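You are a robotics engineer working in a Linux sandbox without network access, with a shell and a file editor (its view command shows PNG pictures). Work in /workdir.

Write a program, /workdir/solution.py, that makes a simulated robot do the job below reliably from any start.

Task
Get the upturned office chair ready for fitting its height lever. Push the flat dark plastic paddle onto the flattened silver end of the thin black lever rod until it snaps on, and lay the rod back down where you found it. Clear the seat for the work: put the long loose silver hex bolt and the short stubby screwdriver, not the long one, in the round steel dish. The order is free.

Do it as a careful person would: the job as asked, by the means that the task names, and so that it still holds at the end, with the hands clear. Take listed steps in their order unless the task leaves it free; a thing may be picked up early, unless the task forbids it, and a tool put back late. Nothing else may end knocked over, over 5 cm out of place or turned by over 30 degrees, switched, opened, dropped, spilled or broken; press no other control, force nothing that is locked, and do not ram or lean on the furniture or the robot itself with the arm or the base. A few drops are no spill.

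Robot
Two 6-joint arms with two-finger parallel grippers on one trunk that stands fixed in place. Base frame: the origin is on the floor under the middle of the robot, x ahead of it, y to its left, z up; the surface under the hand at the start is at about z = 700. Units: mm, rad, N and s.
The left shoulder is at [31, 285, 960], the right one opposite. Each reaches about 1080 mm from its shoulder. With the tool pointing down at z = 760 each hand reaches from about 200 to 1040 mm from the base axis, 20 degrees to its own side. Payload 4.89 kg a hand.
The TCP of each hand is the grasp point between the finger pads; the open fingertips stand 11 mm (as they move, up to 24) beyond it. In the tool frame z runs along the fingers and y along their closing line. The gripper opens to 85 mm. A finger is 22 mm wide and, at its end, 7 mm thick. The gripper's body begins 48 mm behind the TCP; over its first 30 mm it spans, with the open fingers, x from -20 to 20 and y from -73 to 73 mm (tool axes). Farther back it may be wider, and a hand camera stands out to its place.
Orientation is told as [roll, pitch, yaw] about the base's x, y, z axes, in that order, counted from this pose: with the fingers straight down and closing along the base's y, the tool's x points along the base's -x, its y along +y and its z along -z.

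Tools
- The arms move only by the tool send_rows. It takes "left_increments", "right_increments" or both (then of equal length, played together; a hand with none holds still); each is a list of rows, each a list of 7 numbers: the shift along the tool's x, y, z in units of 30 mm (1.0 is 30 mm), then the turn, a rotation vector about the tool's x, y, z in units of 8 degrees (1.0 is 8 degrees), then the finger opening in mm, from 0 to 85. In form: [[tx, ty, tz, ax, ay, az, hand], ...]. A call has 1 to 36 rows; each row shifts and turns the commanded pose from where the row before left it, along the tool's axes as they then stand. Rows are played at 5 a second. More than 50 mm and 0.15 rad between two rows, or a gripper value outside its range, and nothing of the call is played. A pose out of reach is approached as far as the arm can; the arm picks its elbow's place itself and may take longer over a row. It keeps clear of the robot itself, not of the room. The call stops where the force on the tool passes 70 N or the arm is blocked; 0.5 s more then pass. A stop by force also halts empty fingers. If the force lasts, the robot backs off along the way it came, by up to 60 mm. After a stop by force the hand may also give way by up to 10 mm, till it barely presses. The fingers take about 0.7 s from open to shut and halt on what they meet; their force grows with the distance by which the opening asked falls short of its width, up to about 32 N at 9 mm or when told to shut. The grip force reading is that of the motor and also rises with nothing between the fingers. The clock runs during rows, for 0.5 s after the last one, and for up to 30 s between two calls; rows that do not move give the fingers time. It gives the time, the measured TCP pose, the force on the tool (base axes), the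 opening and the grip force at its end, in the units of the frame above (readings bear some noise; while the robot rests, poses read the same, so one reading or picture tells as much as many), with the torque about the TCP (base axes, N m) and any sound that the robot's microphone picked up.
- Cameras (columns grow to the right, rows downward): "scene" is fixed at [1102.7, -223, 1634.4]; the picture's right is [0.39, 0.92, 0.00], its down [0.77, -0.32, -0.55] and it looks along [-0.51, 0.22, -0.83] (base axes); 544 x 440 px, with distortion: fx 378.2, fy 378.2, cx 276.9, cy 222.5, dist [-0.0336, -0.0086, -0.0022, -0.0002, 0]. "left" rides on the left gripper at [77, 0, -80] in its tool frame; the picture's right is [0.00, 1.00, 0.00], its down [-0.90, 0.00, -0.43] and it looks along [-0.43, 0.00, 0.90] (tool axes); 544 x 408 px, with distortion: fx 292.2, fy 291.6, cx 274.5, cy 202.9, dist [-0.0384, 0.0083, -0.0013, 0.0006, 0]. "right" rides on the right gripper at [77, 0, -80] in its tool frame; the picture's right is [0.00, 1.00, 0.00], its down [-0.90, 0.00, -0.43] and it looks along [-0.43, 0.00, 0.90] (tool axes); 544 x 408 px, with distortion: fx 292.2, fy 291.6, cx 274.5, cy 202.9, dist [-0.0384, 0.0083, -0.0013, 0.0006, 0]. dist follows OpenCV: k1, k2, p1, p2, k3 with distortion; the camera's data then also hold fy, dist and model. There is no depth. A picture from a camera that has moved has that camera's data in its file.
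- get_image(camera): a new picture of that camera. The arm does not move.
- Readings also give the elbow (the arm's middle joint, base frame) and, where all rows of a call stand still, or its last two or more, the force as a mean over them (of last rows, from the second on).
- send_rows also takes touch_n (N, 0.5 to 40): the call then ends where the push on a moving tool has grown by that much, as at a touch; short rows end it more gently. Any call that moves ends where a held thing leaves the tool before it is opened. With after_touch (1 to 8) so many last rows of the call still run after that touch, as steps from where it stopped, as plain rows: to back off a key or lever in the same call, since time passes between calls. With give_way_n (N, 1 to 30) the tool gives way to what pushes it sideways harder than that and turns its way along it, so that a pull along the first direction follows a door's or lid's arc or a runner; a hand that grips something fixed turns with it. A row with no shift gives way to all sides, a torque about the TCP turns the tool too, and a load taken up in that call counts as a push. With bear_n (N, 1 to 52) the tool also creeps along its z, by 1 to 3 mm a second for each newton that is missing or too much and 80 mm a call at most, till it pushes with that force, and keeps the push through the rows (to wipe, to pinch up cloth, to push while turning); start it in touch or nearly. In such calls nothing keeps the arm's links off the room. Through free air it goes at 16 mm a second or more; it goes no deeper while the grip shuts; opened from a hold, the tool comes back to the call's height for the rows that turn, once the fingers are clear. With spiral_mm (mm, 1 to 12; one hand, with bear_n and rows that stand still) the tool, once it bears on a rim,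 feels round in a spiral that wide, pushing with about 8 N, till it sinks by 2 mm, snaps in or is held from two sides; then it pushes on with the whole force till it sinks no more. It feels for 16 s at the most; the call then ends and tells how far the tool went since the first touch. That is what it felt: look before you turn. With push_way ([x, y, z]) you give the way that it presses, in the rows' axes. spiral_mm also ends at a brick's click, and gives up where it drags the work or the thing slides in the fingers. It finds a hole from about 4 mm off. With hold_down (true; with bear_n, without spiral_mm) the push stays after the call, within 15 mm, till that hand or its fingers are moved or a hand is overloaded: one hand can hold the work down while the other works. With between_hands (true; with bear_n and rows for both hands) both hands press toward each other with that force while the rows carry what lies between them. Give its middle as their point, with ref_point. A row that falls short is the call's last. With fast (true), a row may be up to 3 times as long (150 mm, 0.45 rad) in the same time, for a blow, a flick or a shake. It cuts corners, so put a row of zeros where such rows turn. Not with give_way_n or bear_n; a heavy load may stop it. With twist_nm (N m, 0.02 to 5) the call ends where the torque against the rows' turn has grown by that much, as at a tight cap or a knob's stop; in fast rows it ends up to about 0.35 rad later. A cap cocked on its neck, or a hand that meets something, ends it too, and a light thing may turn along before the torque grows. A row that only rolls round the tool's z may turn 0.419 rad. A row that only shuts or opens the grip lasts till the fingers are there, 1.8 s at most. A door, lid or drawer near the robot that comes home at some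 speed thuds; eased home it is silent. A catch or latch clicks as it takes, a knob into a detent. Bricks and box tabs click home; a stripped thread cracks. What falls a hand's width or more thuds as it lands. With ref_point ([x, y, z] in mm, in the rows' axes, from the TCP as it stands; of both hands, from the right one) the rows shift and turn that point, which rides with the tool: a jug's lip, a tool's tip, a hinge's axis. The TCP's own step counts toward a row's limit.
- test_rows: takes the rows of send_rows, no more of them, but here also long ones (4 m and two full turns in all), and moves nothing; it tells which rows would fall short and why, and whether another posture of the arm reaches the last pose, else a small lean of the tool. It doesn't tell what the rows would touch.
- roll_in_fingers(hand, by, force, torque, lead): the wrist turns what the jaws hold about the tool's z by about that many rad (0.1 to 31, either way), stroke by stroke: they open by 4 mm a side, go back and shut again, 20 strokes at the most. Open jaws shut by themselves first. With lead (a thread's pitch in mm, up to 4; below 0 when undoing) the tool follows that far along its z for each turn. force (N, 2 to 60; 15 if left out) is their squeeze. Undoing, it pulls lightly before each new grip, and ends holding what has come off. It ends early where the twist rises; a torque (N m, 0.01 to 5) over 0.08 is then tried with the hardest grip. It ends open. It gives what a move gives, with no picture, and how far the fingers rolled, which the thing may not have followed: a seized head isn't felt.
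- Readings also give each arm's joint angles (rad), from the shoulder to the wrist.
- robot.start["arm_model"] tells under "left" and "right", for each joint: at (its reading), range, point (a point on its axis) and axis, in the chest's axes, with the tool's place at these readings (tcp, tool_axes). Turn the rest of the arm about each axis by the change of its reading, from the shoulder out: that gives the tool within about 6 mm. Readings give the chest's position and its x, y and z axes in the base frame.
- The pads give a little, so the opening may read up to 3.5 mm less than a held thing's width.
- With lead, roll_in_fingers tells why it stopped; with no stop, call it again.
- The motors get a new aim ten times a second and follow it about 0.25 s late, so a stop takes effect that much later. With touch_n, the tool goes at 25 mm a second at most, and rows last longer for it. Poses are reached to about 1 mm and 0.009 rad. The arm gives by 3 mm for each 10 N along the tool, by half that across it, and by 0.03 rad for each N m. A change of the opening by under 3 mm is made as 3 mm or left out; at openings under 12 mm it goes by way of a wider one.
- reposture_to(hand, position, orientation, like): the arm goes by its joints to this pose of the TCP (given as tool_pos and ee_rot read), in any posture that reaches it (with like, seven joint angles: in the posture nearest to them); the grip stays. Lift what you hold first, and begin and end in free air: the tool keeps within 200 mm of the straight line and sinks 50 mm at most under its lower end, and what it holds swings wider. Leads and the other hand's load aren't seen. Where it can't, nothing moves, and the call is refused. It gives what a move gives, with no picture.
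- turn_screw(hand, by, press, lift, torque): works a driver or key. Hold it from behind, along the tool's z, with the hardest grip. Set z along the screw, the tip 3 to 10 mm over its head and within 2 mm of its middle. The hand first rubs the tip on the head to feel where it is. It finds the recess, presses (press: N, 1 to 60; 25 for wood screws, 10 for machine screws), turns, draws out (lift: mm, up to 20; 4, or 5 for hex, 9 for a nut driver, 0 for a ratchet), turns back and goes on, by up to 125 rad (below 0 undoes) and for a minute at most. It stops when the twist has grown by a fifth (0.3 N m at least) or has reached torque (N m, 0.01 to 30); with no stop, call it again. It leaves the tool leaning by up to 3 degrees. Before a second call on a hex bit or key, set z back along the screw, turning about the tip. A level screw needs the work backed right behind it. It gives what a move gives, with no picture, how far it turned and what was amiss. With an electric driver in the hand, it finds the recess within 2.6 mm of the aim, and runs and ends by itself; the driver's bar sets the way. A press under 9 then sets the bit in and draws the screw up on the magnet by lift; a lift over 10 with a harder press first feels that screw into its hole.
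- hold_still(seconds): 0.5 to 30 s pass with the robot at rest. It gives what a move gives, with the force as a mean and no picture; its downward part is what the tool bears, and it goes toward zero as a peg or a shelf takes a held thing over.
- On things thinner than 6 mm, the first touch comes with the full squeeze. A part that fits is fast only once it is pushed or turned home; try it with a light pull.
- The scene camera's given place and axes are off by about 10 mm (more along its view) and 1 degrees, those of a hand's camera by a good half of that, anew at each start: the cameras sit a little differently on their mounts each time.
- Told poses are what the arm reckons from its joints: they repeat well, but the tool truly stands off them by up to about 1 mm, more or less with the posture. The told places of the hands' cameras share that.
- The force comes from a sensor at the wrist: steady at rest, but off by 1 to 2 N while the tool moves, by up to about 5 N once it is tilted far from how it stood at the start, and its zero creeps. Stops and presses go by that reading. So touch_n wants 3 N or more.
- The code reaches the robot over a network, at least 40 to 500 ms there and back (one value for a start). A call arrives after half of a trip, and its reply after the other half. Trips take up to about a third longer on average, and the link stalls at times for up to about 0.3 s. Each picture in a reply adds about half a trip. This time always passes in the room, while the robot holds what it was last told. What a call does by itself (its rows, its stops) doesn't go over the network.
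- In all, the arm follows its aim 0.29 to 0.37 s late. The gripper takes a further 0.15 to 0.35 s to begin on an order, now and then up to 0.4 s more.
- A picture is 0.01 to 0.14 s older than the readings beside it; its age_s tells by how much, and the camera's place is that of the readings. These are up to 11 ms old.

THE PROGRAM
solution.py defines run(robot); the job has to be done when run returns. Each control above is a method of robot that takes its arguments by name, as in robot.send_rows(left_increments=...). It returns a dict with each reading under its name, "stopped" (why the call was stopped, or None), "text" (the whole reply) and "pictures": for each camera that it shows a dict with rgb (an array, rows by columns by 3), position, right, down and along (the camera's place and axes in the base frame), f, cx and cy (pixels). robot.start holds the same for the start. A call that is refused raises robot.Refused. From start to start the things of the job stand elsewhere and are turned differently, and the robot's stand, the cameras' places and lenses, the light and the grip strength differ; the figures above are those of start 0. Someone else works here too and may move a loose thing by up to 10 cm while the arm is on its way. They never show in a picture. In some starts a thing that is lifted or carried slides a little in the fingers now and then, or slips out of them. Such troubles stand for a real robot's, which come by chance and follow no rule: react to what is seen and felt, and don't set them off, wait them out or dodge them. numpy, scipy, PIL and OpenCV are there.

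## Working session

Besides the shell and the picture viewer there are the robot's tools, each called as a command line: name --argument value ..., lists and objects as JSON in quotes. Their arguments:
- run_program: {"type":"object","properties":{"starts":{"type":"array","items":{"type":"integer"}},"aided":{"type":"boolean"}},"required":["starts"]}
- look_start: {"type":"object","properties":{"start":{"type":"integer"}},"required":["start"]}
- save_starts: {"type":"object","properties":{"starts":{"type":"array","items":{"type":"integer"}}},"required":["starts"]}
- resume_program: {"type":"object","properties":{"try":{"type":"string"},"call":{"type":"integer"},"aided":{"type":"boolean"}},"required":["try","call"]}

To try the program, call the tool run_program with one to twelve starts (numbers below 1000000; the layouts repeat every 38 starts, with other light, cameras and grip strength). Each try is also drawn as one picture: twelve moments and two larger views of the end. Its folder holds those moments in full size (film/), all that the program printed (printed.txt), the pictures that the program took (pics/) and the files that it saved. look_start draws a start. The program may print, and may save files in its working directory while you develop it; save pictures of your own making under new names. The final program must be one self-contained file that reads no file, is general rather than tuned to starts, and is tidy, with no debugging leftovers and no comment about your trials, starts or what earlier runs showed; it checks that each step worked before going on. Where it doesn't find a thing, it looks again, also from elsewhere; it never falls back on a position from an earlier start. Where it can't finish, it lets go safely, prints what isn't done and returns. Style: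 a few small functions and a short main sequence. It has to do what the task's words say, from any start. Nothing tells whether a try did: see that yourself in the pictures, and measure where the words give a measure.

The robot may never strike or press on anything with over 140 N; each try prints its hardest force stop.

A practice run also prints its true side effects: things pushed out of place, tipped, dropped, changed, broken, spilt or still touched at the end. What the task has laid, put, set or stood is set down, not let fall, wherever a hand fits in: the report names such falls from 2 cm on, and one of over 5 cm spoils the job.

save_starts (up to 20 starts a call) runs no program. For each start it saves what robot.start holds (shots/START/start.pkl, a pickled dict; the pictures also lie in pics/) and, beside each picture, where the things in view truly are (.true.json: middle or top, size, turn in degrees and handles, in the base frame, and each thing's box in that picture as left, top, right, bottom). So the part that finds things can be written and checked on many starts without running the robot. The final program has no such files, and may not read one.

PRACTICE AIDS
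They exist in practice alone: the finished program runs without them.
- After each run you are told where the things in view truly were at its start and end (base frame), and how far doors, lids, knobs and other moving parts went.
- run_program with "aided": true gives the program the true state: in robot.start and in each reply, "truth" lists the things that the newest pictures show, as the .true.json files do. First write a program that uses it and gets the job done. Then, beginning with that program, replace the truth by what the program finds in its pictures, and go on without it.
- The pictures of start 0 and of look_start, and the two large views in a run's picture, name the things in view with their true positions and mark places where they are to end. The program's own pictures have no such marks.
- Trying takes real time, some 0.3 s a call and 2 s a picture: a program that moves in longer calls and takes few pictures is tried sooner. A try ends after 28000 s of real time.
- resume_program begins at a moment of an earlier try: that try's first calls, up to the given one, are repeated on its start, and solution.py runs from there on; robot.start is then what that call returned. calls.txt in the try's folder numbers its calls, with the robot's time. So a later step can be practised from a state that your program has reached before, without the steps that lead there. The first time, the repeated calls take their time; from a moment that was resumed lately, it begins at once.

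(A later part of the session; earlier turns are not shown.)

```bash
cd /workdir; cat src/a_base.py src/b_view.py
```

```text
"""Fit the paddle to the height lever and clear the bolt and the stubby screwdriver into the dish.

Lengths are in mm and forces in N. Angles are in degrees, except for the arms' joints.
"""
import contextlib
import functools
import itertools
from collections import Counter, namedtuple

import cv2
import numpy as np
from scipy import ndimage
from scipy.optimize import least_squares
from scipy.spatial import ConvexHull
from scipy.spatial.transform import Rotation

HANDS = ('left', 'right')
FOR_THE_DISH = ('bolt', 'stubby')
UP = np.array([0., 0., 1.])
DOWN = np.diag([-1., 1., -1.])      # the tool's axes with the fingers straight down
BENCH = 700.                        # height of the bench top
SEAT = BENCH + 70                   # height of the seat's upturned underside
DISH_FLOOR = BENCH + 14


class Trouble(Exception):
    """A step did not work."""


class Stuck(Trouble):
    """A thing is nowhere to be seen, or cannot be got at."""


# ---------------------------------------------------------------- geometry

def turn(axis, degrees):
    """Rotation matrices about one base axis."""
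    return Rotation.from_rotvec(np.multiply.outer(degrees, np.eye(3)['xyz'.index(axis)]), degrees=True).as_matrix()


def unit(v):
    return v / np.linalg.norm(v, axis=-1, keepdims=True)


def dot(a, b):
    return np.sum(a * b, axis=-1)


def wrap(degrees):
    return (degrees + 180) % 360 - 180


def grid(*choices):
    """Every combination of the choices, as one array for each."""
    return np.array(list(itertools.product(*choices)), float).T


class Place(namedtuple('Place', 'x y z yaw score', defaults=[0.])):
    """Where a thing lies: its middle on the surface that bears it, and its heading."""

    @property
    def point(self):
        return np.array([self.x, self.y, self.z])

    def world(self, points):
        return np.asarray(points, float) @ turn('z', self.yaw).T + self.point

    def local(self, points):
        return (points - self.point) @ turn('z', self.yaw)

    def apart(self, other):
        return float(np.hypot(self.x - other[0], self.y - other[1]))


# ---------------------------------------------------------------- the arms as chains of balls

def finger_reach(gap):
    """How far the fingertips stand beyond the TCP."""
    return np.sqrt(57.5 ** 2 - (gap / 2 - 5.5) ** 2) - 33


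def finger_balls(gap):
    """Balls (x, y, z, radius) in the tool frame that fill the fingers and their linkage."""
    tip, y = finger_reach(gap), gap / 2
    balls = [(x, y + 3.5, tip - back, 3.5) for x in (-7.5, 0, 7.5) for back in (3.5, 11)]
    balls += [(x, y + 6, tip - back, 7) for x in (-5, 5) for back in (21, 32)]
    balls += [(x, y + 18, tip - 49, 15) for x in (-6, 6)]
    balls += [(0, y / 2 + 42, -54, 19), (0, y / 2 + 12, -52, 21), (0, 56, -76, 20)]
    return np.array(balls + [(x, -y, z, r) for x, y, z, r in balls])


PALM_BALLS = np.array([(0, 0, -95, 44), (0, 0, -135, 46), (55, 0, -108, 22), (82, 0, -92, 30)], float)


class Arm:
    """Inverse kinematics of one arm, elbow up.

    A posture is seven numbers: the TCP, the way the fingers point, and the last joint's angle.
    Straight lines between postures never run that joint past its stops.
    """
    UPPER, FORE, OFFSET, WRIST, HAND = 425., 392., 134., 100., 242.

    def __init__(self, name, start):
        model = start['arm_model'][name]
        self.side = 1 if name == 'right' else -1
        self.base = np.array(start['chest position']) + model['point'][0]
        self.roll_limit = model['range'][6][1] - 0.06

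    def solve(self, tcp, along):
        """The links' balls, the tool's x with the last joint at zero, and the elbow's bend (0 if out of reach)."""
        hub = tcp - self.HAND * along
        rel = hub - self.base
        span = np.maximum(np.hypot(rel[:, 0], rel[:, 1]), self.OFFSET + 1)
        bearing = np.arctan2(rel[:, 1], rel[:, 0]) - self.side * np.arcsin(self.OFFSET / span)
        out = np.stack([np.cos(bearing), np.sin(bearing), 0 * bearing], -1)
        inward = self.side * np.cross(UP, out)
        ahead = self.side * unit(np.cross(along, inward))
        wrist = hub - self.WRIST * ahead - self.OFFSET * inward
        far, high = dot(wrist - self.base, out), wrist[:, 2] - self.base[2]
        bend = np.arccos(np.clip((far ** 2 + high ** 2 - self.UPPER ** 2 - self.FORE ** 2)
                                 / (2 * self.UPPER * self.FORE), -1, 1))
        rise = np.arctan2(high, far) + np.arctan2(self.FORE * np.sin(bend), self.UPPER + self.FORE * np.cos(bend))
        elbow = self.base + self.UPPER * (np.cos(rise)[:, None] * out + np.sin(rise)[:, None] * UP)
        links = [(self.base + 138 * inward, elbow + 138 * inward, 6, 66), (elbow + 70 * inward, elbow, 2, 68),
                 (elbow + 7 * inward, wrist + 7 * inward, 9, 52), (wrist - 13 * inward, wrist + 110 * inward, 4, 51),
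                 (hub - 112 * ahead, hub, 4, 51), (hub - 22 * along, hub + 70 * along, 3, 51)]
        balls = [np.c_[a + t * (b - a), np.full(len(a), r)] for a, b, n, r in links for t in np.linspace(0, 1, n)]
        usable = (bend < 2.75) & (np.abs(dot(along, inward)) < 0.9) & (dot(ahead, out) > -0.2)
        return np.stack(balls, 1), -ahead, bend * usable

    def postures(self, tcp, axes):
        """The postures for tool poses."""
        tcp, axes = np.reshape(tcp, (-1, 3)), np.reshape(axes, (-1, 3, 3))
        along = axes[:, :, 2]
        zero = self.solve(tcp, along)[1]
        return np.c_[tcp, along, np.arctan2(dot(np.cross(zero, axes[:, :, 0]), along), dot(zero, axes[:, :, 0]))]

    def unfold(self, postures):
        """The tool's axes, the links' balls and the elbow's bend (0 where the arm cannot stand so)."""
        along, roll = unit(postures[:, 3:6]), postures[:, 6:]
        links, zero, bend = self.solve(postures[:, :3], along)
        x = np.cos(roll) * zero + np.sin(roll) * np.cross(along, zero)
        return np.stack([x, np.cross(along, x), along], -1), links, bend * (np.abs(roll[:, 0]) < self.roll_limit)


def carried(balls, tcp, axes):
    """Balls given in the tool frame, in the base frame for each tool pose."""
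    centres = tcp[:, None] + balls[:, :3] @ np.swapaxes(axes, 1, 2)
    return np.concatenate([centres, np.broadcast_to(balls[:, 3:], centres.shape[:2] + (1,))], -1)


# ---------------------------------------------------------------- pictures

class View:
    """A picture, the camera's true place, and the pixels in which nothing hides the work."""

    def __init__(self, picture, mount=np.zeros(6), blockers=()):
        self.picture, self.blockers = picture, np.reshape(blockers, (-1, 4))
        told = np.array([picture['right'], picture['down'], picture['along']], float)
        self.eye = picture['position'] + mount[:3] @ told
        self.axes = Rotation.from_rotvec(mount[3:6]).as_matrix() @ told
        self.focal = np.array([picture['f'], picture.get('fy', picture['f'])], float)
        self.middle = np.array([picture['cx'], picture['cy']], float)
        self.lens = np.array(picture.get('dist', np.zeros(5)), float)

    def project(self, points):
        seen = (points - self.eye) @ self.axes.T
        x, y = np.moveaxis(np.clip(seen[..., :2] / np.maximum(seen[..., 2:], 1e-3), -2, 2), -1, 0)
        k1, k2, p1, p2 = self.lens[:4]
        r2 = x * x + y * y
        gain = 1 + k1 * np.minimum(r2, 2) + k2 * np.minimum(r2, 2) ** 2
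        bent = [x * gain + 2 * p1 * x * y + p2 * (r2 + 2 * x * x), y * gain + 2 * p2 * x * y + p1 * (r2 + 2 * y * y)]
        return np.stack(bent, -1) * self.focal + self.middle

    def cast(self, pixels, height):
        """Where the pixels' rays meet a level plane."""
        matrix = np.array([[self.focal[0], 0, self.middle[0]], [0, self.focal[1], self.middle[1]], [0, 0, 1]])
        plain = cv2.undistortPoints(np.reshape(pixels, (-1, 1, 2)), matrix, self.lens)[:, 0]
        rays = np.c_[plain, np.ones(len(plain))] @ self.axes
        return self.eye + rays * (height - self.eye[2]) / rays[:, 2:]

    def clear(self):
        """1 at the pixels that no blocker covers."""
        mask = np.ones(self.picture['rgb'].shape[:2], np.float32)
        ring = np.linspace(0, 2 * np.pi, 16, endpoint=False)[:, None]
        for *centre, radius in self.blockers:
            ray = centre - self.eye
            if ray @ self.axes[2] > radius:
                across = unit(np.cross(ray, self.axes[1]))
                outline = centre + radius * (np.cos(ring) * across + np.sin(ring) * unit(np.cross(ray, across)))
                cv2.fillConvexPoly(mask, np.round(self.project(outline)).astype(np.int32), 0)
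        return mask

    def shows(self, points):
        """The share of these points that the picture shows."""
        return cv2.remap(self.clear, self.project(points[None]).astype(np.float32), None, cv2.INTER_NEAREST).mean()

    def footprint(self, point):
        """The width of a pixel at a point."""
        return np.linalg.norm(self.eye - point) / self.focal[0]

    def from_above(self, centre, cells, step):
        """The picture laid on a level plane (rows along y, columns along x): log colours, NaN where unseen."""
        offsets = np.arange(-cells, cells + 1) * step
        x, y = np.meshgrid(centre[0] + offsets, centre[1] + offsets)
        where = self.project(np.stack([x, y, np.full_like(x, centre[2])], -1)).astype(np.float32)
        softness = max(0.5, 0.4 * step / self.footprint(centre))
        rgb = cv2.GaussianBlur(self.picture['rgb'].astype(np.float32), (0, 0), softness)
        colours = np.log(cv2.remap(rgb, where, None, cv2.INTER_LINEAR) + 6)
        colours[cv2.remap(self.clear, where, None, cv2.INTER_LINEAR) < 0.999] = np.nan
        return colours


def blur(layer, size):
    """A Gaussian blur that leaves out unseen cells."""
    seen = ~np.isnan(layer)
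    total = cv2.GaussianBlur(np.where(seen, layer, np.float32(0)), (0, 0), size)
    return np.where(seen, total / (cv2.GaussianBlur(seen.astype(np.float32), (0, 0), size) + 1e-6), layer)


def mean(terms):
    terms = list(terms)
    return sum(terms) / np.float32(len(terms))


def feature_maps(colours, pixel, step):
    """Lightness, tints, fine detail and edges of a plane on which a pixel covers so many cells.

    Edges are given by the cosine and sine of twice their direction, which fade where there is none.
    """
    red, green, blue = np.moveaxis(colours, -1, 0)
    grain = max(1., pixel)
    maps = {'light': (red + green + blue) / 3, 'green': blur(green - (red + 0.5 * blue) / 1.5, 1.5 * grain),
            'yellow': (red + green) / 2 - blue}
    detail = np.abs(maps['light'] - blur(maps['light'], 1.5 / step))
    maps['detail'] = np.log(blur(detail, 2 / step) + 0.003)
    slopes = [np.gradient(layer * (grain / faint)) for layer, faint in
              ((blur(maps['light'], 0.7 * grain), 0.015), (maps['green'], 0.004))]
    squares = [np.nan_to_num(across + 1j * down) ** 2 for down, across in slopes]
    edges = (sum(squares) / (sum(map(np.abs, squares)) + 1)).astype(np.complex64)
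    return {**maps, 'cos': edges.real.copy(), 'sin': edges.imag.copy()}


class Trial:
    """Tries a thing's looks against a view, at one heading and every middle on a grid at once.

    Spots are (along, across, up) from the thing's middle on the surface that bears it.
    """

    def __init__(self, view, centre, radius, reach, step):
        self.view, self.centre, self.step = view, centre, step
        self.inner, self.margin = int(radius / step), int(reach / step) + 4
        self.yaw, self.planes = 0., {}

    def read(self, name, spot):
        along, across, up = spot
        if up not in self.planes:
            colours = self.view.from_above(self.centre + up * UP, self.inner + self.margin, self.step)
            self.planes[up] = feature_maps(colours, self.view.footprint(self.centre) / self.step, self.step)
        offset = complex(along, across) * np.exp(1j * np.radians(self.yaw)) / self.step
        row, column = round(offset.imag) + self.margin, round(offset.real) + self.margin
        return self.planes[up][name][row:row + 2 * self.inner + 1, column:column + 2 * self.inner + 1]

    def contrast(self, name, full, pairs):
        """From 0 to 1: how fully the first spot of each pair shows more of a feature than all the others."""
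        shares = ((self.read(name, more) - functools.reduce(np.maximum, [self.read(name, spot) for spot in less]))
                  / np.float32(full) for more, *less in pairs)
        return mean(np.tanh(np.fmax(share, 0)) for share in shares)

    def edges(self, *lines):
        """Up to 1: how well edges run along these lines of spots."""
        terms = []
        for a, b in itertools.chain(*map(itertools.pairwise, lines)):
            spot = ((a[0] + b[0]) / 2, (a[1] + b[1]) / 2, a[2])
            twice = 2 * (np.arctan2(b[1] - a[1], b[0] - a[0]) + np.radians(self.yaw + 90))
            terms.append(self.read('cos', spot) * float(np.cos(twice)) + self.read('sin', spot) * float(np.sin(twice)))
        return mean(terms)


def search(views, name, centre, radius, step, yaws, allowed=None):
    """The placing of a thing round centre (x, y, height of its support) that the views bear out best."""
    centre, looks = np.asarray(centre, float), LOOKS[name]
    trials = [Trial(view, centre, radius, looks.reach, step) for view in views]
    offsets = np.arange(-trials[0].inner, trials[0].inner + 1) * step
    x, y = np.meshgrid(centre[0] + offsets, centre[1] + offsets)
    weight = 1 if allowed is None else allowed(np.stack([x, y, np.full_like(x, centre[2])], -1))
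    scores = []
    for yaw in yaws:
        for trial in trials:
            trial.yaw = yaw
        scores.append((weight * mean(looks.match(trial) for trial in trials)).astype(np.float32))
    scores = np.array(scores)
    top = scores.max()
    hills = ndimage.label(scores > top - 0.02, np.ones((3, 3, 3)))[0]
    hill = np.nonzero(hills == hills.flat[scores.argmax()])
    middle = np.average([x[hill[1:]], y[hill[1:]], np.asarray(yaws)[hill[0]]], 1, scores[hill] - top + 0.021)
    return Place(*middle[:2], centre[2], wrap(middle[2]), float(top))


def locate(views, name, centre, radius, allowed=None):
    """Search coarsely at all headings, then finely round the best placing."""
    step, stride = LOOKS[name].step, LOOKS[name].stride
    found = search(views, name, centre, radius, step, np.arange(0, 360, stride), allowed)
    for share, flips in ((1 / 2, (0, 180)), (1 / 5, (0,))):
        yaws = [0] if stride == 360 else np.add.outer(flips, np.linspace(-2, 2, 9) * stride * share).ravel() + found.yaw
        found = search(views, name, found.point, 8 * step * share, step * share, yaws, allowed)
    return found


# ---------------------------------------------------------------- the bench, and the hand cameras' mounts

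def bench_points(view, centre, cells=50, step=8.):
    """Points all over the stretch of bench that a view shows round a spot, told by its colour."""
    maps, middle = feature_maps(view.from_above(centre, cells, step), 1., step), (slice(cells - 15, cells + 16),) * 2
    alike = np.all([np.abs(maps[name] - np.nanmedian(maps[name][middle])) < spread
                    for name, spread in (('green', 0.02), ('yellow', 0.06), ('light', 0.5))], 0)
    stretches = ndimage.label(ndimage.binary_opening(alike, np.ones((3, 3))))[0]
    rows, columns = np.nonzero(np.isin(stretches, stretches[middle]) & (stretches > 0))
    return centre + step * np.c_[columns - cells, rows - cells, 0 * rows]


def bench_grain(view, centre, cells):
    """The bench top's fine mottle from above at 1 mm a cell, and where it is bare."""
    level = view.from_above(centre, cells, 1.).mean(-1)
    grain = np.nan_to_num(blur(level, 1.2) - blur(level, 6), nan=1)
    bare = cv2.erode((np.abs(grain) < 0.06).astype(np.uint8), np.ones((9, 9)))
    return grain * bare, bare


def matching_spots(first, second, slack, half=24):
    """Pairs of cells at which two maps of the bench show the same patch."""
    pairs = []
    spots = range(half + slack, len(first[0]) - half - slack, half)
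    for row, column in itertools.product(spots, spots):
        patch = np.s_[row - half:row + half + 1, column - half:column + half + 1]
        if min(first[1][patch].mean(), second[1][patch].mean()) < 0.95:
            continue
        wide = half + slack
        fit = cv2.matchTemplate(second[0][row - wide:row + wide + 1, column - wide:column + wide + 1],
                                first[0][patch], cv2.TM_CCOEFF_NORMED)
        _, likeness, _, (u, v) = cv2.minMaxLoc(fit)
        if likeness > 0.35 and 0 < min(u, v) and max(u, v) < 2 * slack:
            fine = [(a - c) / (2 * (a - 2 * b + c) - 1e-9) for a, b, c in (fit[v, u - 1:u + 2], fit[v - 1:v + 2, u])]
            pairs.append([(column, row), (column + u - slack + fine[0], row + v - slack + fine[1])])
    return np.reshape(pairs, (-1, 2, 2))


def fit_mount(pictures, centre, cells=230):
    """The shift and turn of a hand camera that make its views of the bench agree, and how many spots bear it out."""
    mount, spread = np.zeros(6), np.array([6, 6, 6, 0.012, 0.012, 0.012])
    for slack in (24, 6):
        views = [View(picture, mount) for picture in pictures]
        grains = [bench_grain(view, centre, cells) for view in views]
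        ties = []
        for i, j in itertools.combinations(range(len(views)), 2):
            pairs = matching_spots(grains[i], grains[j], slack) + centre[:2] - cells
            if len(pairs):
                points = np.concatenate([pairs, np.full((len(pairs), 2, 1), BENCH)], -1)
                ties.append((i, j, views[i].project(points[:, 0]), views[j].project(points[:, 1])))

        def misfit(mount):
            views = [View(picture, mount) for picture in pictures]
            gaps = [(views[i].cast(a, BENCH) - views[j].cast(b, BENCH))[:, :2].ravel() for i, j, a, b in ties]
            return np.concatenate(gaps + [mount / spread])

        solution = least_squares(misfit, mount, loss='cauchy', f_scale=1., x_scale=spread)
        mount = solution.x
    return mount, int(np.sum(np.abs(solution.fun[:-6]).reshape(-1, 2).max(1, initial=0) < 1))
```

```bash
cd /workdir; cat src/d_room.py src/e_body.py
```

```text
# ---------------------------------------------------------------- the room's obstacles

def row_of_balls(first, last, height, radius, across=0.):
    count = int((last - first) / radius / 1.3) + 2
    return [(x, across, height, radius) for x in np.linspace(first, last, count)]


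SHAPES = {name: np.array(balls, float) for name, balls in {
    'bolt': row_of_balls(-16, 24, 6, 5) + [(-24, 0, 9, 9)],
    'stubby': row_of_balls(-33, -3, 16, 15) + [(9, 0, 15, 8)] + row_of_balls(18, 43, 15, 3.5),
    'rod': row_of_balls(-130, 132, 8, 4.5) + [(52, 0, 10, 9.5)],
    'paddle': [ball for across in (-16, 0, 16) for ball in row_of_balls(-32, 32 - abs(across), 7, 6.5, across)],
}.items()}
SHAPES['lever'] = np.r_[SHAPES['rod'], SHAPES['paddle'] + [FITTED, 0, 0, 0]]


def placed(balls, place):
    return np.c_[place.world(balls[:, :3]), balls[:, 3]]


def corner(a, b):
    """The distance from a solid, given how far a point is outside it in two square directions."""
    return np.hypot(np.maximum(a, 0), np.maximum(b, 0)) + np.minimum(np.maximum(a, b), 0)


def off_seat(chair, points):
    """How far outside the seat's outline points are, seen from above."""
    u, v = np.moveaxis(np.abs(chair.local(points)[..., :2] - SEAT_MIDDLE), -1, 0)
    return corner(u - 105, v - 162) - 100


def off_mechanism(chair, points):
    """The distance from the tilt mechanism, its knob and the gas lift."""
    u, v, z = np.moveaxis(chair.local(points), -1, 0)
    return np.minimum.reduce([
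        corner(corner(np.abs(u) - 89, np.abs(np.abs(v - 5) - 100) - 15), z - 7),
        corner(corner(np.abs(u) - 56, np.abs(v - 5) - 100), z - 14),
        corner(corner(np.abs(u) - 48, np.abs(v + 8) - 66), z - 46),
        corner(np.hypot(u, v - 85) - 33, z - 130),
        np.hypot(u, v) - np.where(z < 190, 17, 28)])


def off_chair(chair, points, give):
    """The distance from the chair. Its five legs can swing round, so they count as a solid cone."""
    radius, z = np.hypot(points[..., 0] - chair.x, points[..., 1] - chair.y), points[..., 2] - chair.z
    legs = corner(radius - 325, np.maximum(0.97 * (340 + 0.245 * np.minimum(radius, 300) - z), z - 505))
    return np.minimum.reduce([corner(off_seat(chair, points), z + give), off_mechanism(chair, points), legs])


def off_dish(dish, points):
    """The distance from the dish's flaring wall."""
    radius, z = np.hypot(points[..., 0] - dish.x, points[..., 1] - dish.y), points[..., 2] - dish.z
    share = np.clip((z - 14) / 26, 0, 1)
    return np.hypot(radius - 65 - 8 * share, z - 14 - 26 * share) - 3


def off_trunk(points):
    return corner(points[..., 0] - 160, points[..., 2] - 810)


def beyond(outline, points):
    """How far outside a convex outline points are, seen from above."""
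    return (points[..., :2] @ outline.equations[:, :2].T + outline.equations[:, 2]).max(-1)


def off_furniture(span, points):
    """The distance from the unseen space round the span of the work, where tall things may stand."""
    return corner(130 - beyond(span, points), points[..., 2] - BENCH - 280)


def between(balls, others):
    """For each row of balls, the least gap to the other balls."""
    a, b = balls[..., :3], others[..., :3]
    squares = dot(a, a)[..., None] - 2 * a @ np.swapaxes(b, -1, -2) + dot(b, b)[..., None, :]
    return (np.sqrt(np.maximum(squares, 0)) - balls[..., 3:] - others[..., None, :, 3]).min((-1, -2))


class Room:
    """Where the bench, the chair and the loose things were last seen."""

    def __init__(self):
        self.chair, self.things = None, {}
        self.bench = self.span = None       # outlines round the bench and the seat, and round these and the robot

    def mark_out(self, bench, shoulders):
        """Draw the outlines, given points on the bench."""
        points = np.r_[bench[off_seat(self.chair, bench) > 100], self.chair.world(seat_outline(1.05, 0))]
        self.bench, self.span = ConvexHull(points[:, :2]), ConvexHull(np.r_[points, shoulders][:, :2])

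    def clearance(self, balls, floor=BENCH, give=0., ignore=None):
        """For each row of balls, the least gap to anything known; bench and seat count as lower by give."""
        points = balls[..., :3]
        distances = [points[..., 2] - floor + give, off_trunk(points)]
        if self.chair:
            distances.append(off_chair(self.chair, points, give))
        if self.span:
            distances.append(off_furniture(self.span, points))
        if 'dish' in self.things:
            distances.append(off_dish(self.things['dish'], points))
        gaps = [(np.minimum.reduce(distances) - balls[..., 3]).min(-1)]
        gaps += [between(balls, placed(SHAPES[name], place)) for name, place in self.things.items()
                 if name in SHAPES and name != ignore]
        return np.minimum.reduce(gaps)

    def levels(self, points):
        """The height of the surface under each point."""
        from_dish = np.linalg.norm(points[..., :2] - self.things.get('dish', (np.inf, np.inf))[:2], axis=-1)
        return np.where(off_seat(self.chair, points) < 0, SEAT, np.where(from_dish < 70, DISH_FLOOR, BENCH))

    def may_bear(self, name, points):
        """Whether a thing's middle could rest at these points."""
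        if name == 'dish':
            return off_seat(self.chair, points) > 0
        free = (self.levels(points) == points[..., 2]) & (off_mechanism(self.chair, points + 8 * UP) > 3)
        if name in FOR_THE_DISH:
            free &= (beyond(self.bench, points) < 0) | (points[..., 2] > BENCH)
        for key, place in self.things.items():
            if key == 'dish':
                free &= off_dish(place, points + 8 * UP) > 13
            elif key != name and name in FOR_THE_DISH:
                free &= between(np.insert(points + 8 * UP, 3, 0, -1)[..., None, :], placed(SHAPES[key], place)) > 4
        return free

    def screens(self):
        """Balls that fill the upright parts of the chair, which hide what lies behind them."""
        if not self.chair:
            return np.zeros((0, 4))
        balls = [(0, 0, z, 20 if z < 200 else 30) for z in range(50, 420, 20)]
        balls += [(0, 85, z, 33) for z in range(20, 110, 20)]
        balls += [(u, v, 20, 30) for u in (-18, 18) for v in range(-66, 50, 22)]
        return placed(np.array(balls, float), self.chair)


# ---------------------------------------------------------------- moving the hands

CAMERA = np.array([77., 0., -80.])      # in the tool frame
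NO_LOAD = np.zeros((0, 4))
STRETCHED = 0.3                         # the least bend of an elbow
EMPTY = 1.5                             # fingers closer than this hold nothing
CLUTTER = BENCH + 35                    # small things on the bench stay below this height


def other(hand):
    return HANDS[hand == 'left']


def tool_axes(yaw, lean=0.):
    """Fingers down, then leaning away from the camera's side; at no yaw the camera is toward the robot."""
    return turn('z', yaw) @ turn('y', -np.asarray(lean, float)) @ DOWN


def effort(a, b):
    """How many rows of a move lie between postures."""
    change = np.abs(b - a)
    return np.maximum(np.linalg.norm(change[..., :3], axis=-1) / 32,
                      (np.linalg.norm(change[..., 3:6], axis=-1) * 1.2 + change[..., 6]) / 0.12)


def spread_along(corners, density=1.):
    """Postures at even steps along straight lines, without the first."""
    return np.concatenate([np.linspace(a, b, int(effort(a, b) * density) + 2)[1:]
                           for a, b in zip(corners, corners[1:])])


class Body:
    """The robot, with what it holds and what it knows of the room."""

    def __init__(self, robot):
        self.robot, self.now, self.room = robot, robot.start, Room()
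        self.arms = {hand: Arm(hand, robot.start) for hand in HANDS}
        self.aim = {hand: self.pose(hand) for hand in HANDS}
        self.opening = {hand: 85. for hand in HANDS}
        self.held = {hand: None for hand in HANDS}      # the grasp on what each hand holds
        self.refuge = {}                                # where each hand lays its load down after a mishap
        self.found = {}                                 # where things were first picked up
        self.misses = Counter()                         # grasps that failed, by thing
        self.laid = set()                               # the things that were set down, not dropped
        self.mount = {hand: np.zeros(6) for hand in HANDS}
        self.random = np.random.default_rng(0)

    def pose(self, hand):
        axes = Rotation.from_euler('xyz', self.now[hand + '_ee_rot']).as_matrix() @ DOWN
        return np.array(self.now[hand + '_tool_pos'], float), axes

    def posture(self, hand):
        return self.arms[hand].postures(*self.pose(hand))[0]

    def gap(self, hand):
        return self.now[hand + '_finger_gap']

    def bears(self, hand):
        return bool(self.held[hand]) and self.gap(hand) > EMPTY

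    def balls(self, hand, postures, gap=None, load=None):
        """The links' balls, the balls of the palm, the fingers and their load, and the elbow's bend."""
        axes, links, bend = self.arms[hand].unfold(postures)
        fingers = finger_balls(self.gap(hand) if gap is None else gap)
        if load is None:
            load = self.held[hand].load if self.held[hand] else NO_LOAD
        own = np.concatenate([PALM_BALLS, fingers, load])
        return links, carried(own, postures[:, :3], axes), bend

    def clearance(self, hand, postures, gap=None, load=None, alone=False, floor=BENCH, **fingers):
        """How much room the arm has in each posture; below zero where it would touch or cannot reach."""
        links, own, bend = self.balls(hand, postures, gap, load)
        palm, rest = np.split(own, [len(PALM_BALLS)], 1)
        gaps = [self.room.clearance(links[:, 6:], floor) - 4, self.room.clearance(palm, floor) - 4,
                self.room.clearance(rest, floor, **fingers), between(own, links[:, :15]) - 10,
                np.where(bend > STRETCHED, 1000., -1000.)]
        if not alone:
            neighbour = np.concatenate(self.balls(other(hand), self.posture(other(hand))[None])[:2], 1)[0]
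            gaps.append(between(np.concatenate([links, own], 1), neighbour) - 15)
        return np.minimum.reduce(gaps)

    def call(self, tool, **arguments):
        try:
            self.now = getattr(self.robot, tool)(**arguments)
        except self.robot.Refused as refusal:
            self.aim = {hand: self.pose(hand) for hand in HANDS}
            raise Trouble(f'the robot refused a call: {refusal}') from refusal
        for hand in HANDS:
            if np.linalg.norm(self.aim[hand][0] - self.pose(hand)[0]) > 2.5:
                self.aim[hand] = self.pose(hand)
        return self.now

    def rows(self, hand, tcps, axes, step=45.):
        """Rows that lead the tool through these poses, each with the pose at which it ends."""
        rows, (before, stance) = [], self.aim[hand]
        for tcp, frame in zip(tcps, axes):
            spin = Rotation.from_matrix(stance.T @ frame).as_rotvec()
            count = int(max(np.linalg.norm(tcp - before) / step, np.linalg.norm(spin) / 0.14)) + 1
            shift, small_turn = (tcp - before) / count, Rotation.from_rotvec(spin / count).as_matrix()
            for _ in range(count):
                row = np.r_[shift @ stance / 30, np.degrees(spin / count) / 8, self.opening[hand]]
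                before, stance = before + shift, stance @ small_turn
                rows.append((row.tolist(), (before, stance)))
        return rows

    def play(self, hand, tcps, axes, step=45., **options):
        """Send the tool through these poses; tell why it stopped, if it did."""
        rows = self.rows(hand, tcps, axes, step)
        for first in range(0, len(rows), 36):
            batch, poses = zip(*rows[first:first + 36])
            self.aim[hand] = poses[-1]
            reply = self.call('send_rows', **{hand + '_increments': list(batch)}, **options)
            if reply['stopped'] or 'out of reach' in reply['text']:
                self.aim[hand] = self.pose(hand)
                return reply['stopped'] or 'out of reach'
        return None

    def slide(self, hand, tcp, axes=None, step=15., **options):
        """Move the tool in a straight line; tell why it stopped, if it did."""
        return self.play(hand, [tcp], [self.aim[hand][1] if axes is None else axes], step, **options)

    def set_fingers(self, hand, opening):
        self.opening[hand] = float(opening)
        self.play(hand, *([part] * 3 for part in self.aim[hand]))

    def route(self, hand, goal):
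        """The corners of a clear way to a posture, or None."""
        start = self.posture(hand)
        own = self.balls(hand, np.array([start, goal]))[1]
        needed = min(12, *self.clearance(hand, np.array([start, goal])) - 2)
        floor = min(CLUTTER, np.min(own[..., 2] - own[..., 3]) - needed - 8)

        def is_clear(corners):
            return all(self.clearance(hand, spread_along(corners, density), floor=floor).min() >= max(needed, -30)
                       for density in (0.25, 1.5))

        if is_clear([start, goal]):
            return [start, goal]
        for boldness in (1, 1.5, 2):
            shares = np.sort(self.random.uniform(-0.3, 1.3, (600, 2, 1)), 1).clip(0, 1)
            aside = self.random.uniform([-260, -200, -60, -.5, -.5, 0, -.6], [60, 200, 200, .5, .5, 0, .6], (600, 2, 7))
            aside[:300, 1] = aside[:300, 0]
            vias = start + shares * (goal - start) + self.random.uniform(0.1, boldness, (600, 1, 1)) * aside
            vias = vias[self.clearance(hand, vias.reshape(-1, 7), floor=floor).reshape(-1, 2).min(1) > needed]
            lengths = effort(start, vias[:, 0]) + effort(vias[:, 0], vias[:, 1]) + effort(vias[:, 1], goal)
            for pair in vias[np.argsort(lengths)[:120]]:
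                if is_clear([start, *pair, goal]):
                    return [start, *pair, goal]
        return None

    def go(self, hand, goal, corners=None):
        """Take the hand to a posture by a clear way."""
        corners = corners or self.route(hand, goal)
        if corners is None:
            raise Trouble(f'no clear way for the {hand} hand')
        path = spread_along(corners, 1.6 if self.held[hand] else 1)
        stopped = self.play(hand, path[:, :3], self.arms[hand].unfold(path)[0])
        if stopped or np.linalg.norm(self.pose(hand)[0] - goal[:3]) > 8:
            raise Trouble(f'the {hand} hand did not arrive: {stopped}')

    def park(self, hand):
        """Draw the hand back to its own side, high above the bench."""
        arm = self.arms[hand]
        goal = arm.postures(arm.base + [320, -40 * arm.side, 220], DOWN)[0]
        if effort(self.posture(hand), goal) > 1:
            self.go(hand, goal)

    def look(self, camera):
        """A new picture, with the robot's own parts and the chair's uprights masked out."""
        picture = self.robot.get_image(camera=camera)['pictures'][camera]
        blockers = [self.room.screens()]
        for hand in HANDS:
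            links, own, _ = self.balls(hand, self.posture(hand)[None])
            blockers += [links[0], own[0] + [0, 0, 0, 2]]
        return View(picture, self.mount.get(camera, np.zeros(6)), np.concatenate(blockers))

    def viewpoints(self, hand, target, distance, slant=0., bearing=None):
        """Postures that show the target from about this distance, slant and bearing, with their costs."""
        yaws, slants, ranges = grid(range(-180, 180, 15), range(-60, 61, 10), (distance, 0.8 * distance))
        axes = tool_axes(yaws, slants - 18)
        sight = tool_axes(yaws, slants)[:, :, 2]
        postures = self.arms[hand].postures(target - ranges[:, None] * sight - axes @ CAMERA, axes)
        costs = np.abs(np.abs(slants) - slant) + 0.2 * (distance - ranges) + 0.4 * effort(self.posture(hand), postures)
        if bearing is not None:
            costs += 0.5 * np.abs(wrap(yaws - bearing))
        clear = self.clearance(hand, postures, floor=CLUTTER, alone=True) > 15
        if self.room.chair:
            rays = target - np.linspace(30, distance, 12)[:, None, None] * sight
            costs += 40 * (off_mechanism(self.room.chair, rays).min(0) < 15)
        return postures[clear], costs[clear]

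    def look_at(self, target, distance, hands=HANDS, **wishes):
        """Take a picture of a spot with the hand that gets the best view of it; None if neither can."""
        options = [(cost, hand, posture) for hand in hands
                   for posture, cost in zip(*self.viewpoints(hand, np.asarray(target, float), distance, **wishes))]
        for _, hand, posture in sorted(options, key=lambda option: option[0])[:6]:
            if self.reach(hand, posture):
                return self.look(hand)
        return None

    def reach(self, hand, goal):
        """Go to a posture, having parked the other hand unless it holds something; False if no way leads there."""
        if not self.held[other(hand)]:
            self.park(other(hand))
        corners = self.route(hand, goal) if self.clearance(hand, goal[None])[0] > 0 else None
        if corners:
            self.go(hand, goal, corners)
        return bool(corners)

    def reach_pose(self, hand, tcp, axes):
        return self.reach(hand, self.arms[hand].postures(tcp, axes)[0])
```

```bash
cd /workdir; cat src/g_grasp.py; cat dev/debug.py; cat dev/vw.py; cat dev/lg.sh; ls runs 2>/dev/null | tail -5; ls
```

```text
# ---------------------------------------------------------------- picking up and setting down

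Hold = namedtuple('Hold', 'along up width opening heading cost')
Hold.__doc__ = """Where on a thing the pads close, its width there, the opening that clears it, and the way across."""
HOLDS = {'bolt': [Hold(1, 6.7, 10, 28, 0, 0), Hold(-8, 7.3, 10, 28, 0, 8), Hold(11, 6, 10, 28, 0, 8),
                  Hold(1, 6.7, 10, 20, 0, 12), Hold(22, 5.4, 10, 24, 0, 45), Hold(-25, 8.5, 17, 32, 0, 45),
                  Hold(0, 6, 58, 76, 90, 30), Hold(0, 6, 58, 70, 90, 40)],
         'stubby': [Hold(-20, 15, 32, 52, 0, 0), Hold(-14, 15, 32, 43, 0, 12), Hold(27, 13, 5, 21, 0, 25),
                    Hold(35, 13, 5, 21, 0, 35)],
         'rod': [Hold(-20, 7.2, 8, 30, 0, 0)],
         'paddle': [Hold(-12, 7, 46, 66, 0, 0)]}
HOLDS['lever'] = HOLDS['rod'] + [Hold(24, 9, 8, 30, 0, 15), Hold(85, 11.5, 8, 30, 0, 35)]
TIP_GAP = 1.5       # between the fingertips and the surface under them
TOUCH = 6.          # the push that counts as a touch
GIVE = 30.          # leaves the surface under the fingers out of their clearance


class Grasp(namedtuple('Grasp', 'name hand hold tcp axes skew hover cost')):
    """The tool's pose in a thing's own frame. The closing fingers turn the thing by skew."""

    def tool(self, place):
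        """The tool's pose on the thing as it lies at a place."""
        pivot = np.array([self.hold.along, 0, 0])
        spin = turn('z', place.yaw + self.skew)
        return place.world(pivot) + (self.tcp - pivot) @ spin.T, spin @ self.axes

    @property
    def load(self):
        """The thing's balls in the tool frame."""
        balls = SHAPES[self.name]
        return np.c_[(balls[:, :3] - self.tcp) @ self.axes, balls[:, 3]]


def pad_poses(hold, flips, leans, rolls):
    """Tool poses in a thing's frame that set the pads as low as they can go, and how far they then reach past it."""
    axes = turn('z', hold.heading + flips) @ turn('x', rolls) @ tool_axes(0, leans)
    slope = np.abs(axes[:, 2])
    aside = 7 * np.minimum(slope[:, 0] / 0.5, 1)
    contact = np.max([finger_reach(gap) - (hold.up - TIP_GAP - (11 - aside) * slope[:, 0] - (gap / 2 + 7) * slope[:, 1])
                      / slope[:, 2] for gap in (hold.width, hold.opening)], 0)
    pad = np.stack([-np.sign(axes[:, 2, 0]) * aside, 0 * aside, contact], -1)
    return [hold.along, 0, hold.up] - np.einsum('nij,nj->ni', axes, pad), axes, finger_reach(hold.width) - contact


def fouls(name, hold, tcps, axes):
    """Whether the shutting fingers would meet a thicker part of a thing first."""
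    return (between(carried(finger_balls(hold.width), tcps, axes), SHAPES[name]) < -2.6) & (hold.heading == 0)


def tightness(clearance):
    """The cost of having only this much room."""
    return np.where(clearance > 0, 4 * np.maximum(14 - clearance, 0), np.inf)


def grasps(body, name, place, leans=range(-70, 71, 5), rolls=range(-30, 31, 10), skews=range(-48, 49, 12)):
    """The ways to take a thing that lies at a place, best first."""
    found = []
    for hand, hold, skew in itertools.product(HANDS, HOLDS[name], skews):
        if hold.heading and skew:
            continue
        hold = hold._replace(opening=hold.opening + 0.3 * abs(skew),
                             cost=hold.cost + body.random.uniform(0, 12 * body.misses[name]))
        flips, lean, roll = grid((0, 180), leans, rolls)
        tcps, axes, depth = pad_poses(hold, flips, lean, roll)
        points, frames = Grasp(name, hand, hold, tcps, axes, skew, 0, 0).tool(place)
        postures = body.arms[hand].postures(points, frames)
        in_reach = body.arms[hand].unfold(postures)[2] > STRETCHED
        usable = np.flatnonzero(in_reach & (depth > 2) & ~fouls(name, hold, tcps, axes))

        def room(back, up=0):
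            moved = body.arms[hand].postures((points - back * frames[:, :, 2] + up * UP)[usable], frames[usable])
            return body.clearance(hand, moved, hold.opening, NO_LOAD, alone=True, give=GIVE, ignore=name)

        if len(usable):
            near = np.minimum.reduce([room(0), room(0, 25), room(20), room(45)])
            hovers = np.where(np.minimum(room(70), room(90)) > 10, 90, 45)
            costs = (0.4 * np.abs(lean) + np.abs(roll) + 6 * np.maximum(0.7 * hold.up - depth, 0)
                     + 0.15 * effort(body.posture(hand), postures))[usable]
            turning = abs(skew) * (0.6 + abs(skew) / 80) * np.sqrt(hold.width / 10)
            crossing = 0.04 * max(place.y * body.arms[hand].side, 0)
            costs += hold.cost + turning + crossing + tightness(near) + 0.1 * (90 - hovers)
            found += [Grasp(name, hand, hold, tcps[i], axes[i], skew, hover, cost)
                      for i, hover, cost in zip(usable, hovers, costs) if np.isfinite(cost)]
    return sorted(found, key=lambda grasp: grasp.cost)


def require(body, grasp, condition, complaint):
    """Give a grasp up, and count it as missed, unless the condition holds."""
    if not condition:
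        body.misses[grasp.name] += 1
        raise Trouble(f'the {grasp.name} {complaint}')


def check_hold(body, grasp):
    """The fingers must stand as far apart as the thing, held as meant, keeps them."""
    require(body, grasp, -3.5 < body.gap(grasp.hand) - grasp.hold.width < 2.5, 'does not sit between the fingers')


def still_lies(view, name, place):
    """False if a view from well above does not show a thing at its place."""
    seen = search([view], name, place.point, 6, 1.5, place.yaw + np.linspace(-6, 6, 5))
    share = view.shows(place.world(SHAPES[name][:, :3]))
    return seen.score >= 0.75 * share * LOOKS[name].sure or unit(view.eye - place.point)[2] < 0.7


def hover(body, grasp, place):
    """Bring the open hand before a thing."""
    tcp, axes = grasp.tool(place)
    require(body, grasp, body.reach_pose(grasp.hand, tcp - grasp.hover * axes[:, 2], axes), 'is out of reach')


def grip(body, grasp, place):
    """From the hover, feel the fingers down round a thing and shut them."""
    hand, (tcp, axes) = grasp.hand, grasp.tool(place)
    body.set_fingers(hand, grasp.hold.opening)
    if body.slide(hand, tcp - 20 * axes[:, 2], axes, touch_n=TOUCH) or body.slide(hand, tcp, step=2.5, touch_n=TOUCH):
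        require(body, grasp, np.linalg.norm(body.pose(hand)[0] - tcp) < 4, 'does not let the fingers by')
        body.slide(hand, body.pose(hand)[0] + TIP_GAP * UP)
    body.set_fingers(hand, 0)
    check_hold(body, grasp)
    body.held[hand], body.refuge[hand] = grasp, body.room.things.pop(grasp.name)
    body.laid.discard(grasp.name)


def pick_up(body, grasp):
    """Hover over a thing, see that it still lies there, grip it and lift it."""
    name, hand, place = grasp.name, grasp.hand, body.room.things[grasp.name]
    hover(body, grasp, place)
    require(body, grasp, body.misses[name] > 1 or still_lies(body.look(hand), name, place), 'has moved')
    grip(body, grasp, place)
    body.found.setdefault(name, place)
    body.slide(hand, body.aim[hand][0] + 20 * UP, step=6.)
    check_hold(body, grasp)


def under_load(body, hand):
    """The place that lies under what a hand holds."""
    grasp, (tcp, axes) = body.held[hand], body.pose(hand)
    heading = axes @ grasp.axes.T
    middle, yaw = tcp - heading @ grasp.tcp, np.degrees(np.arctan2(heading[1, 0], heading[0, 0]))
    return Place(*middle[:2], float(body.room.levels(middle)), yaw)


def let_go(body, hand):
    """Open the fingers a little, draw them back the way they point, and open them wide."""
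    grasp, (tcp, axes) = body.held[hand], body.pose(hand)
    if grasp:
        body.room.things[grasp.name], body.held[hand] = under_load(body, hand), None
    body.set_fingers(hand, min(max(body.gap(hand) + 14, body.opening[hand]), 85))
    ways = np.array([-70 * axes[:, 2], 70 * UP, -45 * axes[:, 2], 45 * UP, 25 * UP])
    steps = (tcp + np.multiply.outer(ways, [0.3, 0.6, 1]).swapaxes(1, 2)).reshape(-1, 3)
    postures = body.arms[hand].postures(steps, np.tile(axes, (len(steps), 1, 1)))
    room = body.clearance(hand, postures, give=GIVE, ignore=grasp and grasp.name).reshape(-1, 3).min(1)
    body.slide(hand, tcp + ways[np.argmax(np.minimum(room, 6))], step=8.)
    if body.clearance(hand, body.posture(hand)[None], 85.)[0] > 3:
        body.set_fingers(hand, 85)


def set_down(body, hand, tcp):
    """Lower what the hand holds and let go where it touches; if that is not at about this pose, lift it again."""
    start = body.aim[hand][0]
    touched = (body.slide(hand, tcp + 14 * UP, step=5., touch_n=TOUCH)
               or body.slide(hand, tcp - 22 * UP, step=1.5, touch_n=TOUCH / 1.5))
    if not body.bears(hand):
        raise Trouble(f'the {body.held[hand].name} has slipped out of the fingers')
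    if not touched or body.pose(hand)[0][2] > tcp[2] + 20:
        body.slide(hand, start, step=8.)
        return False
    body.slide(hand, body.pose(hand)[0] + 0.8 * UP)
    body.laid.add(body.held[hand].name)
    let_go(body, hand)
    return True


def lay(body, hand, place):
    """Lay what the hand holds at a place that is free."""
    name, (tcp, axes) = body.held[hand].name, body.held[hand].tool(place)
    free = body.room.levels(place.point) == place.z and body.room.clearance(placed(SHAPES[name], place), give=GIVE) > 0
    if not (free and body.reach_pose(hand, tcp + 22 * UP, axes) and set_down(body, hand, tcp)):
        raise Trouble(f'the {name} cannot be laid down there')


import time as _time, pickle as _pickle, traceback as _tb
_run = run
_NAMES = {'bolt': 'hex bolt', 'stubby': 'stubby screwdriver', 'dish': 'steel parts dish', 'rod': 'height lever rod', 'paddle': 'lever paddle', 'lever': 'height lever rod'}
def run(robot):
    np.set_printoptions(precision=1, suppress=True, linewidth=200)
    out = open('log.txt', 'w'); G = globals(); S = {'truth': {}, 'n': 0, 'body': None}; views = []
    def log(*a): out.write(' '.join(map(str, a)) + '\n'); out.flush()
    def P(p): return 'None' if p is None else f'({p.x:.1f},{p.y:.1f},{p.z:.0f} y{p.yaw:.1f} s{p.score:.2f})'
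    def T(n):
        t = S['truth'].get(_NAMES.get(n)); return '' if t is None else f"true {t['centre']} y{t.get('yaw')} tilt{t.get('tilt')}"
    class Spy:
        start = robot.start; Refused = robot.Refused
        def __getattr__(s, k):
            def f(**kw):
                r = getattr(robot, k)(**kw); S['n'] += 1
                if 'truth' in r and k == 'get_image': S['truth'] = {t['name']: t for t in r['truth']}
                if k == 'send_rows':
                    h = 'left' if 'left_increments' in kw else 'right'
                    extra = [l for l in r['text'].split('\n') if l and not l.startswith(('left_', 'right_', 'left joints', 'right joints', 'chest', 'time', 'truth'))]
                    opts = {a: b for a, b in kw.items() if 'incr' not in a and a != 'push_way'}
                    if extra or r['stopped'] or 'bear_n' in opts or kw[h + '_increments'][-1][6] == 0:
                        log(f"   #{S['n']} t{r['time']:.0f} {h} {len(kw[h + '_increments'])}r", opts or '', np.array(r[h + '_tool_pos']), 'F', np.array(r[h + '_force']), 'gap', r[h + '_finger_gap'], r[h + '_grip_force'], ' '.join(extra).replace('the force on the tool changed by as much as was asked; the commanded pose now lies on the row\'s line, as far along as the tool got', 'TOUCH').replace('; the commanded pose is now the measured one', '')[:300])
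                return r
            return f
    def wrapf(name, before=None, after=None):
        f = G[name]
        def g(*a, **k):
            if before: before(*a, **k)
            r = f(*a, **k)
            if after: after(r, *a, **k)
            return r
        G[name] = g
    def keep(r, room, vs, name, centre, radius, *a):
        log(f"  #{S['n']} sight {name} r{radius}", P(r), T(name))
        for i, view in enumerate(vs[::-1]): views.append((S['n'] - i, name, view.picture, view.eye, view.axes, view.blockers, tuple(r), S['truth'].get(_NAMES[name])))
    def init(body, *a): S['body'] = body
    def inhand(body, *a):
        if 'truth' not in robot.start: return
        for h in HANDS:
            g = body.held[h]
            if g:
                for cam in (h, 'scene'):
                    body.robot.get_image(camera=cam); t = S['truth'].get(_NAMES[g.name])
                    if t:
                        tcp, ax = body.pose(h); R = ax @ g.axes.T
                        mid = {'bolt': 8.5, 'stubby': 16, 'rod': 8, 'lever': 8, 'paddle': 7}[g.name]
                        log('   inhand', g.name, (np.array(t['centre']) - tcp) @ R + g.tcp - [0, 0, mid], 'dyaw', round(wrap(t['yaw'] + 90 * (g.name in ('rod', 'lever', 'paddle')) - np.degrees(np.arctan2(R[1, 0], R[0, 0]))), 1), 'tilt', t.get('tilt')); break
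    wrapf('sight', after=keep)
    def sl(r, view, name, place):
        log(f"  #{S['n']} still {name}", r, T(name)); views.append((S['n'], name, view.picture, view.eye, view.axes, view.blockers, tuple(place), S['truth'].get(_NAMES[name])))
    wrapf('still_lies', after=sl)
    wrapf('plan_fitting', after=lambda r, body, rod, paddle: log('plan', r[0].hand, np.r_[rod.local(r[2].point), r[2].yaw - rod.yaw], 'depth', depth_on_blade(rod, paddle)))
    wrapf('survey', init, lambda r, body: log('chair', P(body.room.chair), 'mounts', body.mount['left'][:3], body.mount['right'][:3]))
    wrapf('survey', after=lambda r, body: _pickle.dump((body.room.bench.points[body.room.bench.vertices], body.room.span.points[body.room.span.vertices]), open('hull.pkl', 'wb')))
    wrapf('pick_up', lambda body, g: log(f"#{S['n']} PICK {g.name} {g.hand} tilt{np.degrees(np.arccos(-g.axes[2,2])):.0f} roll{np.degrees(np.arcsin(g.axes[2,1])):.0f} sk{g.skew} {tuple(g.hold)} hv{g.hover} c{g.cost:.0f}"))
    wrapf('set_down', lambda body, hand, tcp: (log(f"#{S['n']} SET", tcp), inhand(body)))
    wrapf('push_home', lambda body, g, site, d: (log(f"#{S['n']} PUSH", P(site)), inhand(body)), lambda r, *a: log('pushed', r))
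    wrapf('holds_fast', after=lambda r, *a: log('fast', r))
    wrapf('plan_raking', after=lambda r, body, name, place: log(f"#{S['n']} RAKE", name, P(place), r[0].hand, r[0].hold.along, r[1], r[3]))
    wrapf('recover', lambda body: log(f"#{S['n']} RECOVER"))
    G['print'] = lambda *a: log('PRINT', *a)
    try: _run(Spy())
    except Exception: log(_tb.format_exc()); raise
    finally:
        log('cpu', round(_time.process_time())); _pickle.dump(views, open('views.pkl', 'wb'))
"""vw.py run cols scale lognumbers... -> v/m.png with the found place marked"""
exec(open('/workdir/dev/data.py').read())
def load_views(d): return pickle.load(open(f'/workdir/runs/{d}/views.pkl','rb'))
def as_view(rec):
    n,name,pic,eye,axes,bl,res,tr=rec
    v=View(pic,np.zeros(6),bl); v.eye,v.axes=eye,axes; return v
if __name__=='__main__':
    V=load_views(sys.argv[1]); ims=[];labs=[]; seen=set()
    for rec in V:
        if str(rec[0]) in sys.argv[4:] and rec[0] not in seen:
            seen.add(rec[0])
            v=as_view(rec); im=C.gam(v.picture['rgb'],0.75)[...,::-1].copy()
            cs,_=cv2.findContours((v.clear<0.5).astype(np.uint8),cv2.RETR_LIST,cv2.CHAIN_APPROX_SIMPLE); cv2.drawContours(im,cs,-1,(255,0,255),1)
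            p=Place(*rec[6]); a,b=v.project(p.world([[0,0,8],[25,0,8]])).astype(int); cv2.circle(im,tuple(a),3,(0,0,255),1); cv2.line(im,tuple(a),tuple(b),(0,0,255),1)
            ims.append(im); labs.append(f'#{rec[0]} {rec[1]} {p.score:.2f}')
    mont(ims,'/workdir/v/m.png',int(sys.argv[2]),float(sys.argv[3]),labs)
#!/bin/bash
# lg.sh run [grep pattern]: compact log
sed -e 's/stopped in row/@row/' -e "s/{'touch_n': \([0-9.]*\)}/T\1/" -e 's/  */ /g' -e 's/\.0\([],]\)/\1/g' /workdir/runs/$1/log.txt | grep -E "${2:-.}" | cut -c1-${3:-230}
029_start143
029_start144
029_start145
029_start146
030_start140
dev
pics
runs
shots
solution.py
src
start0
v
```

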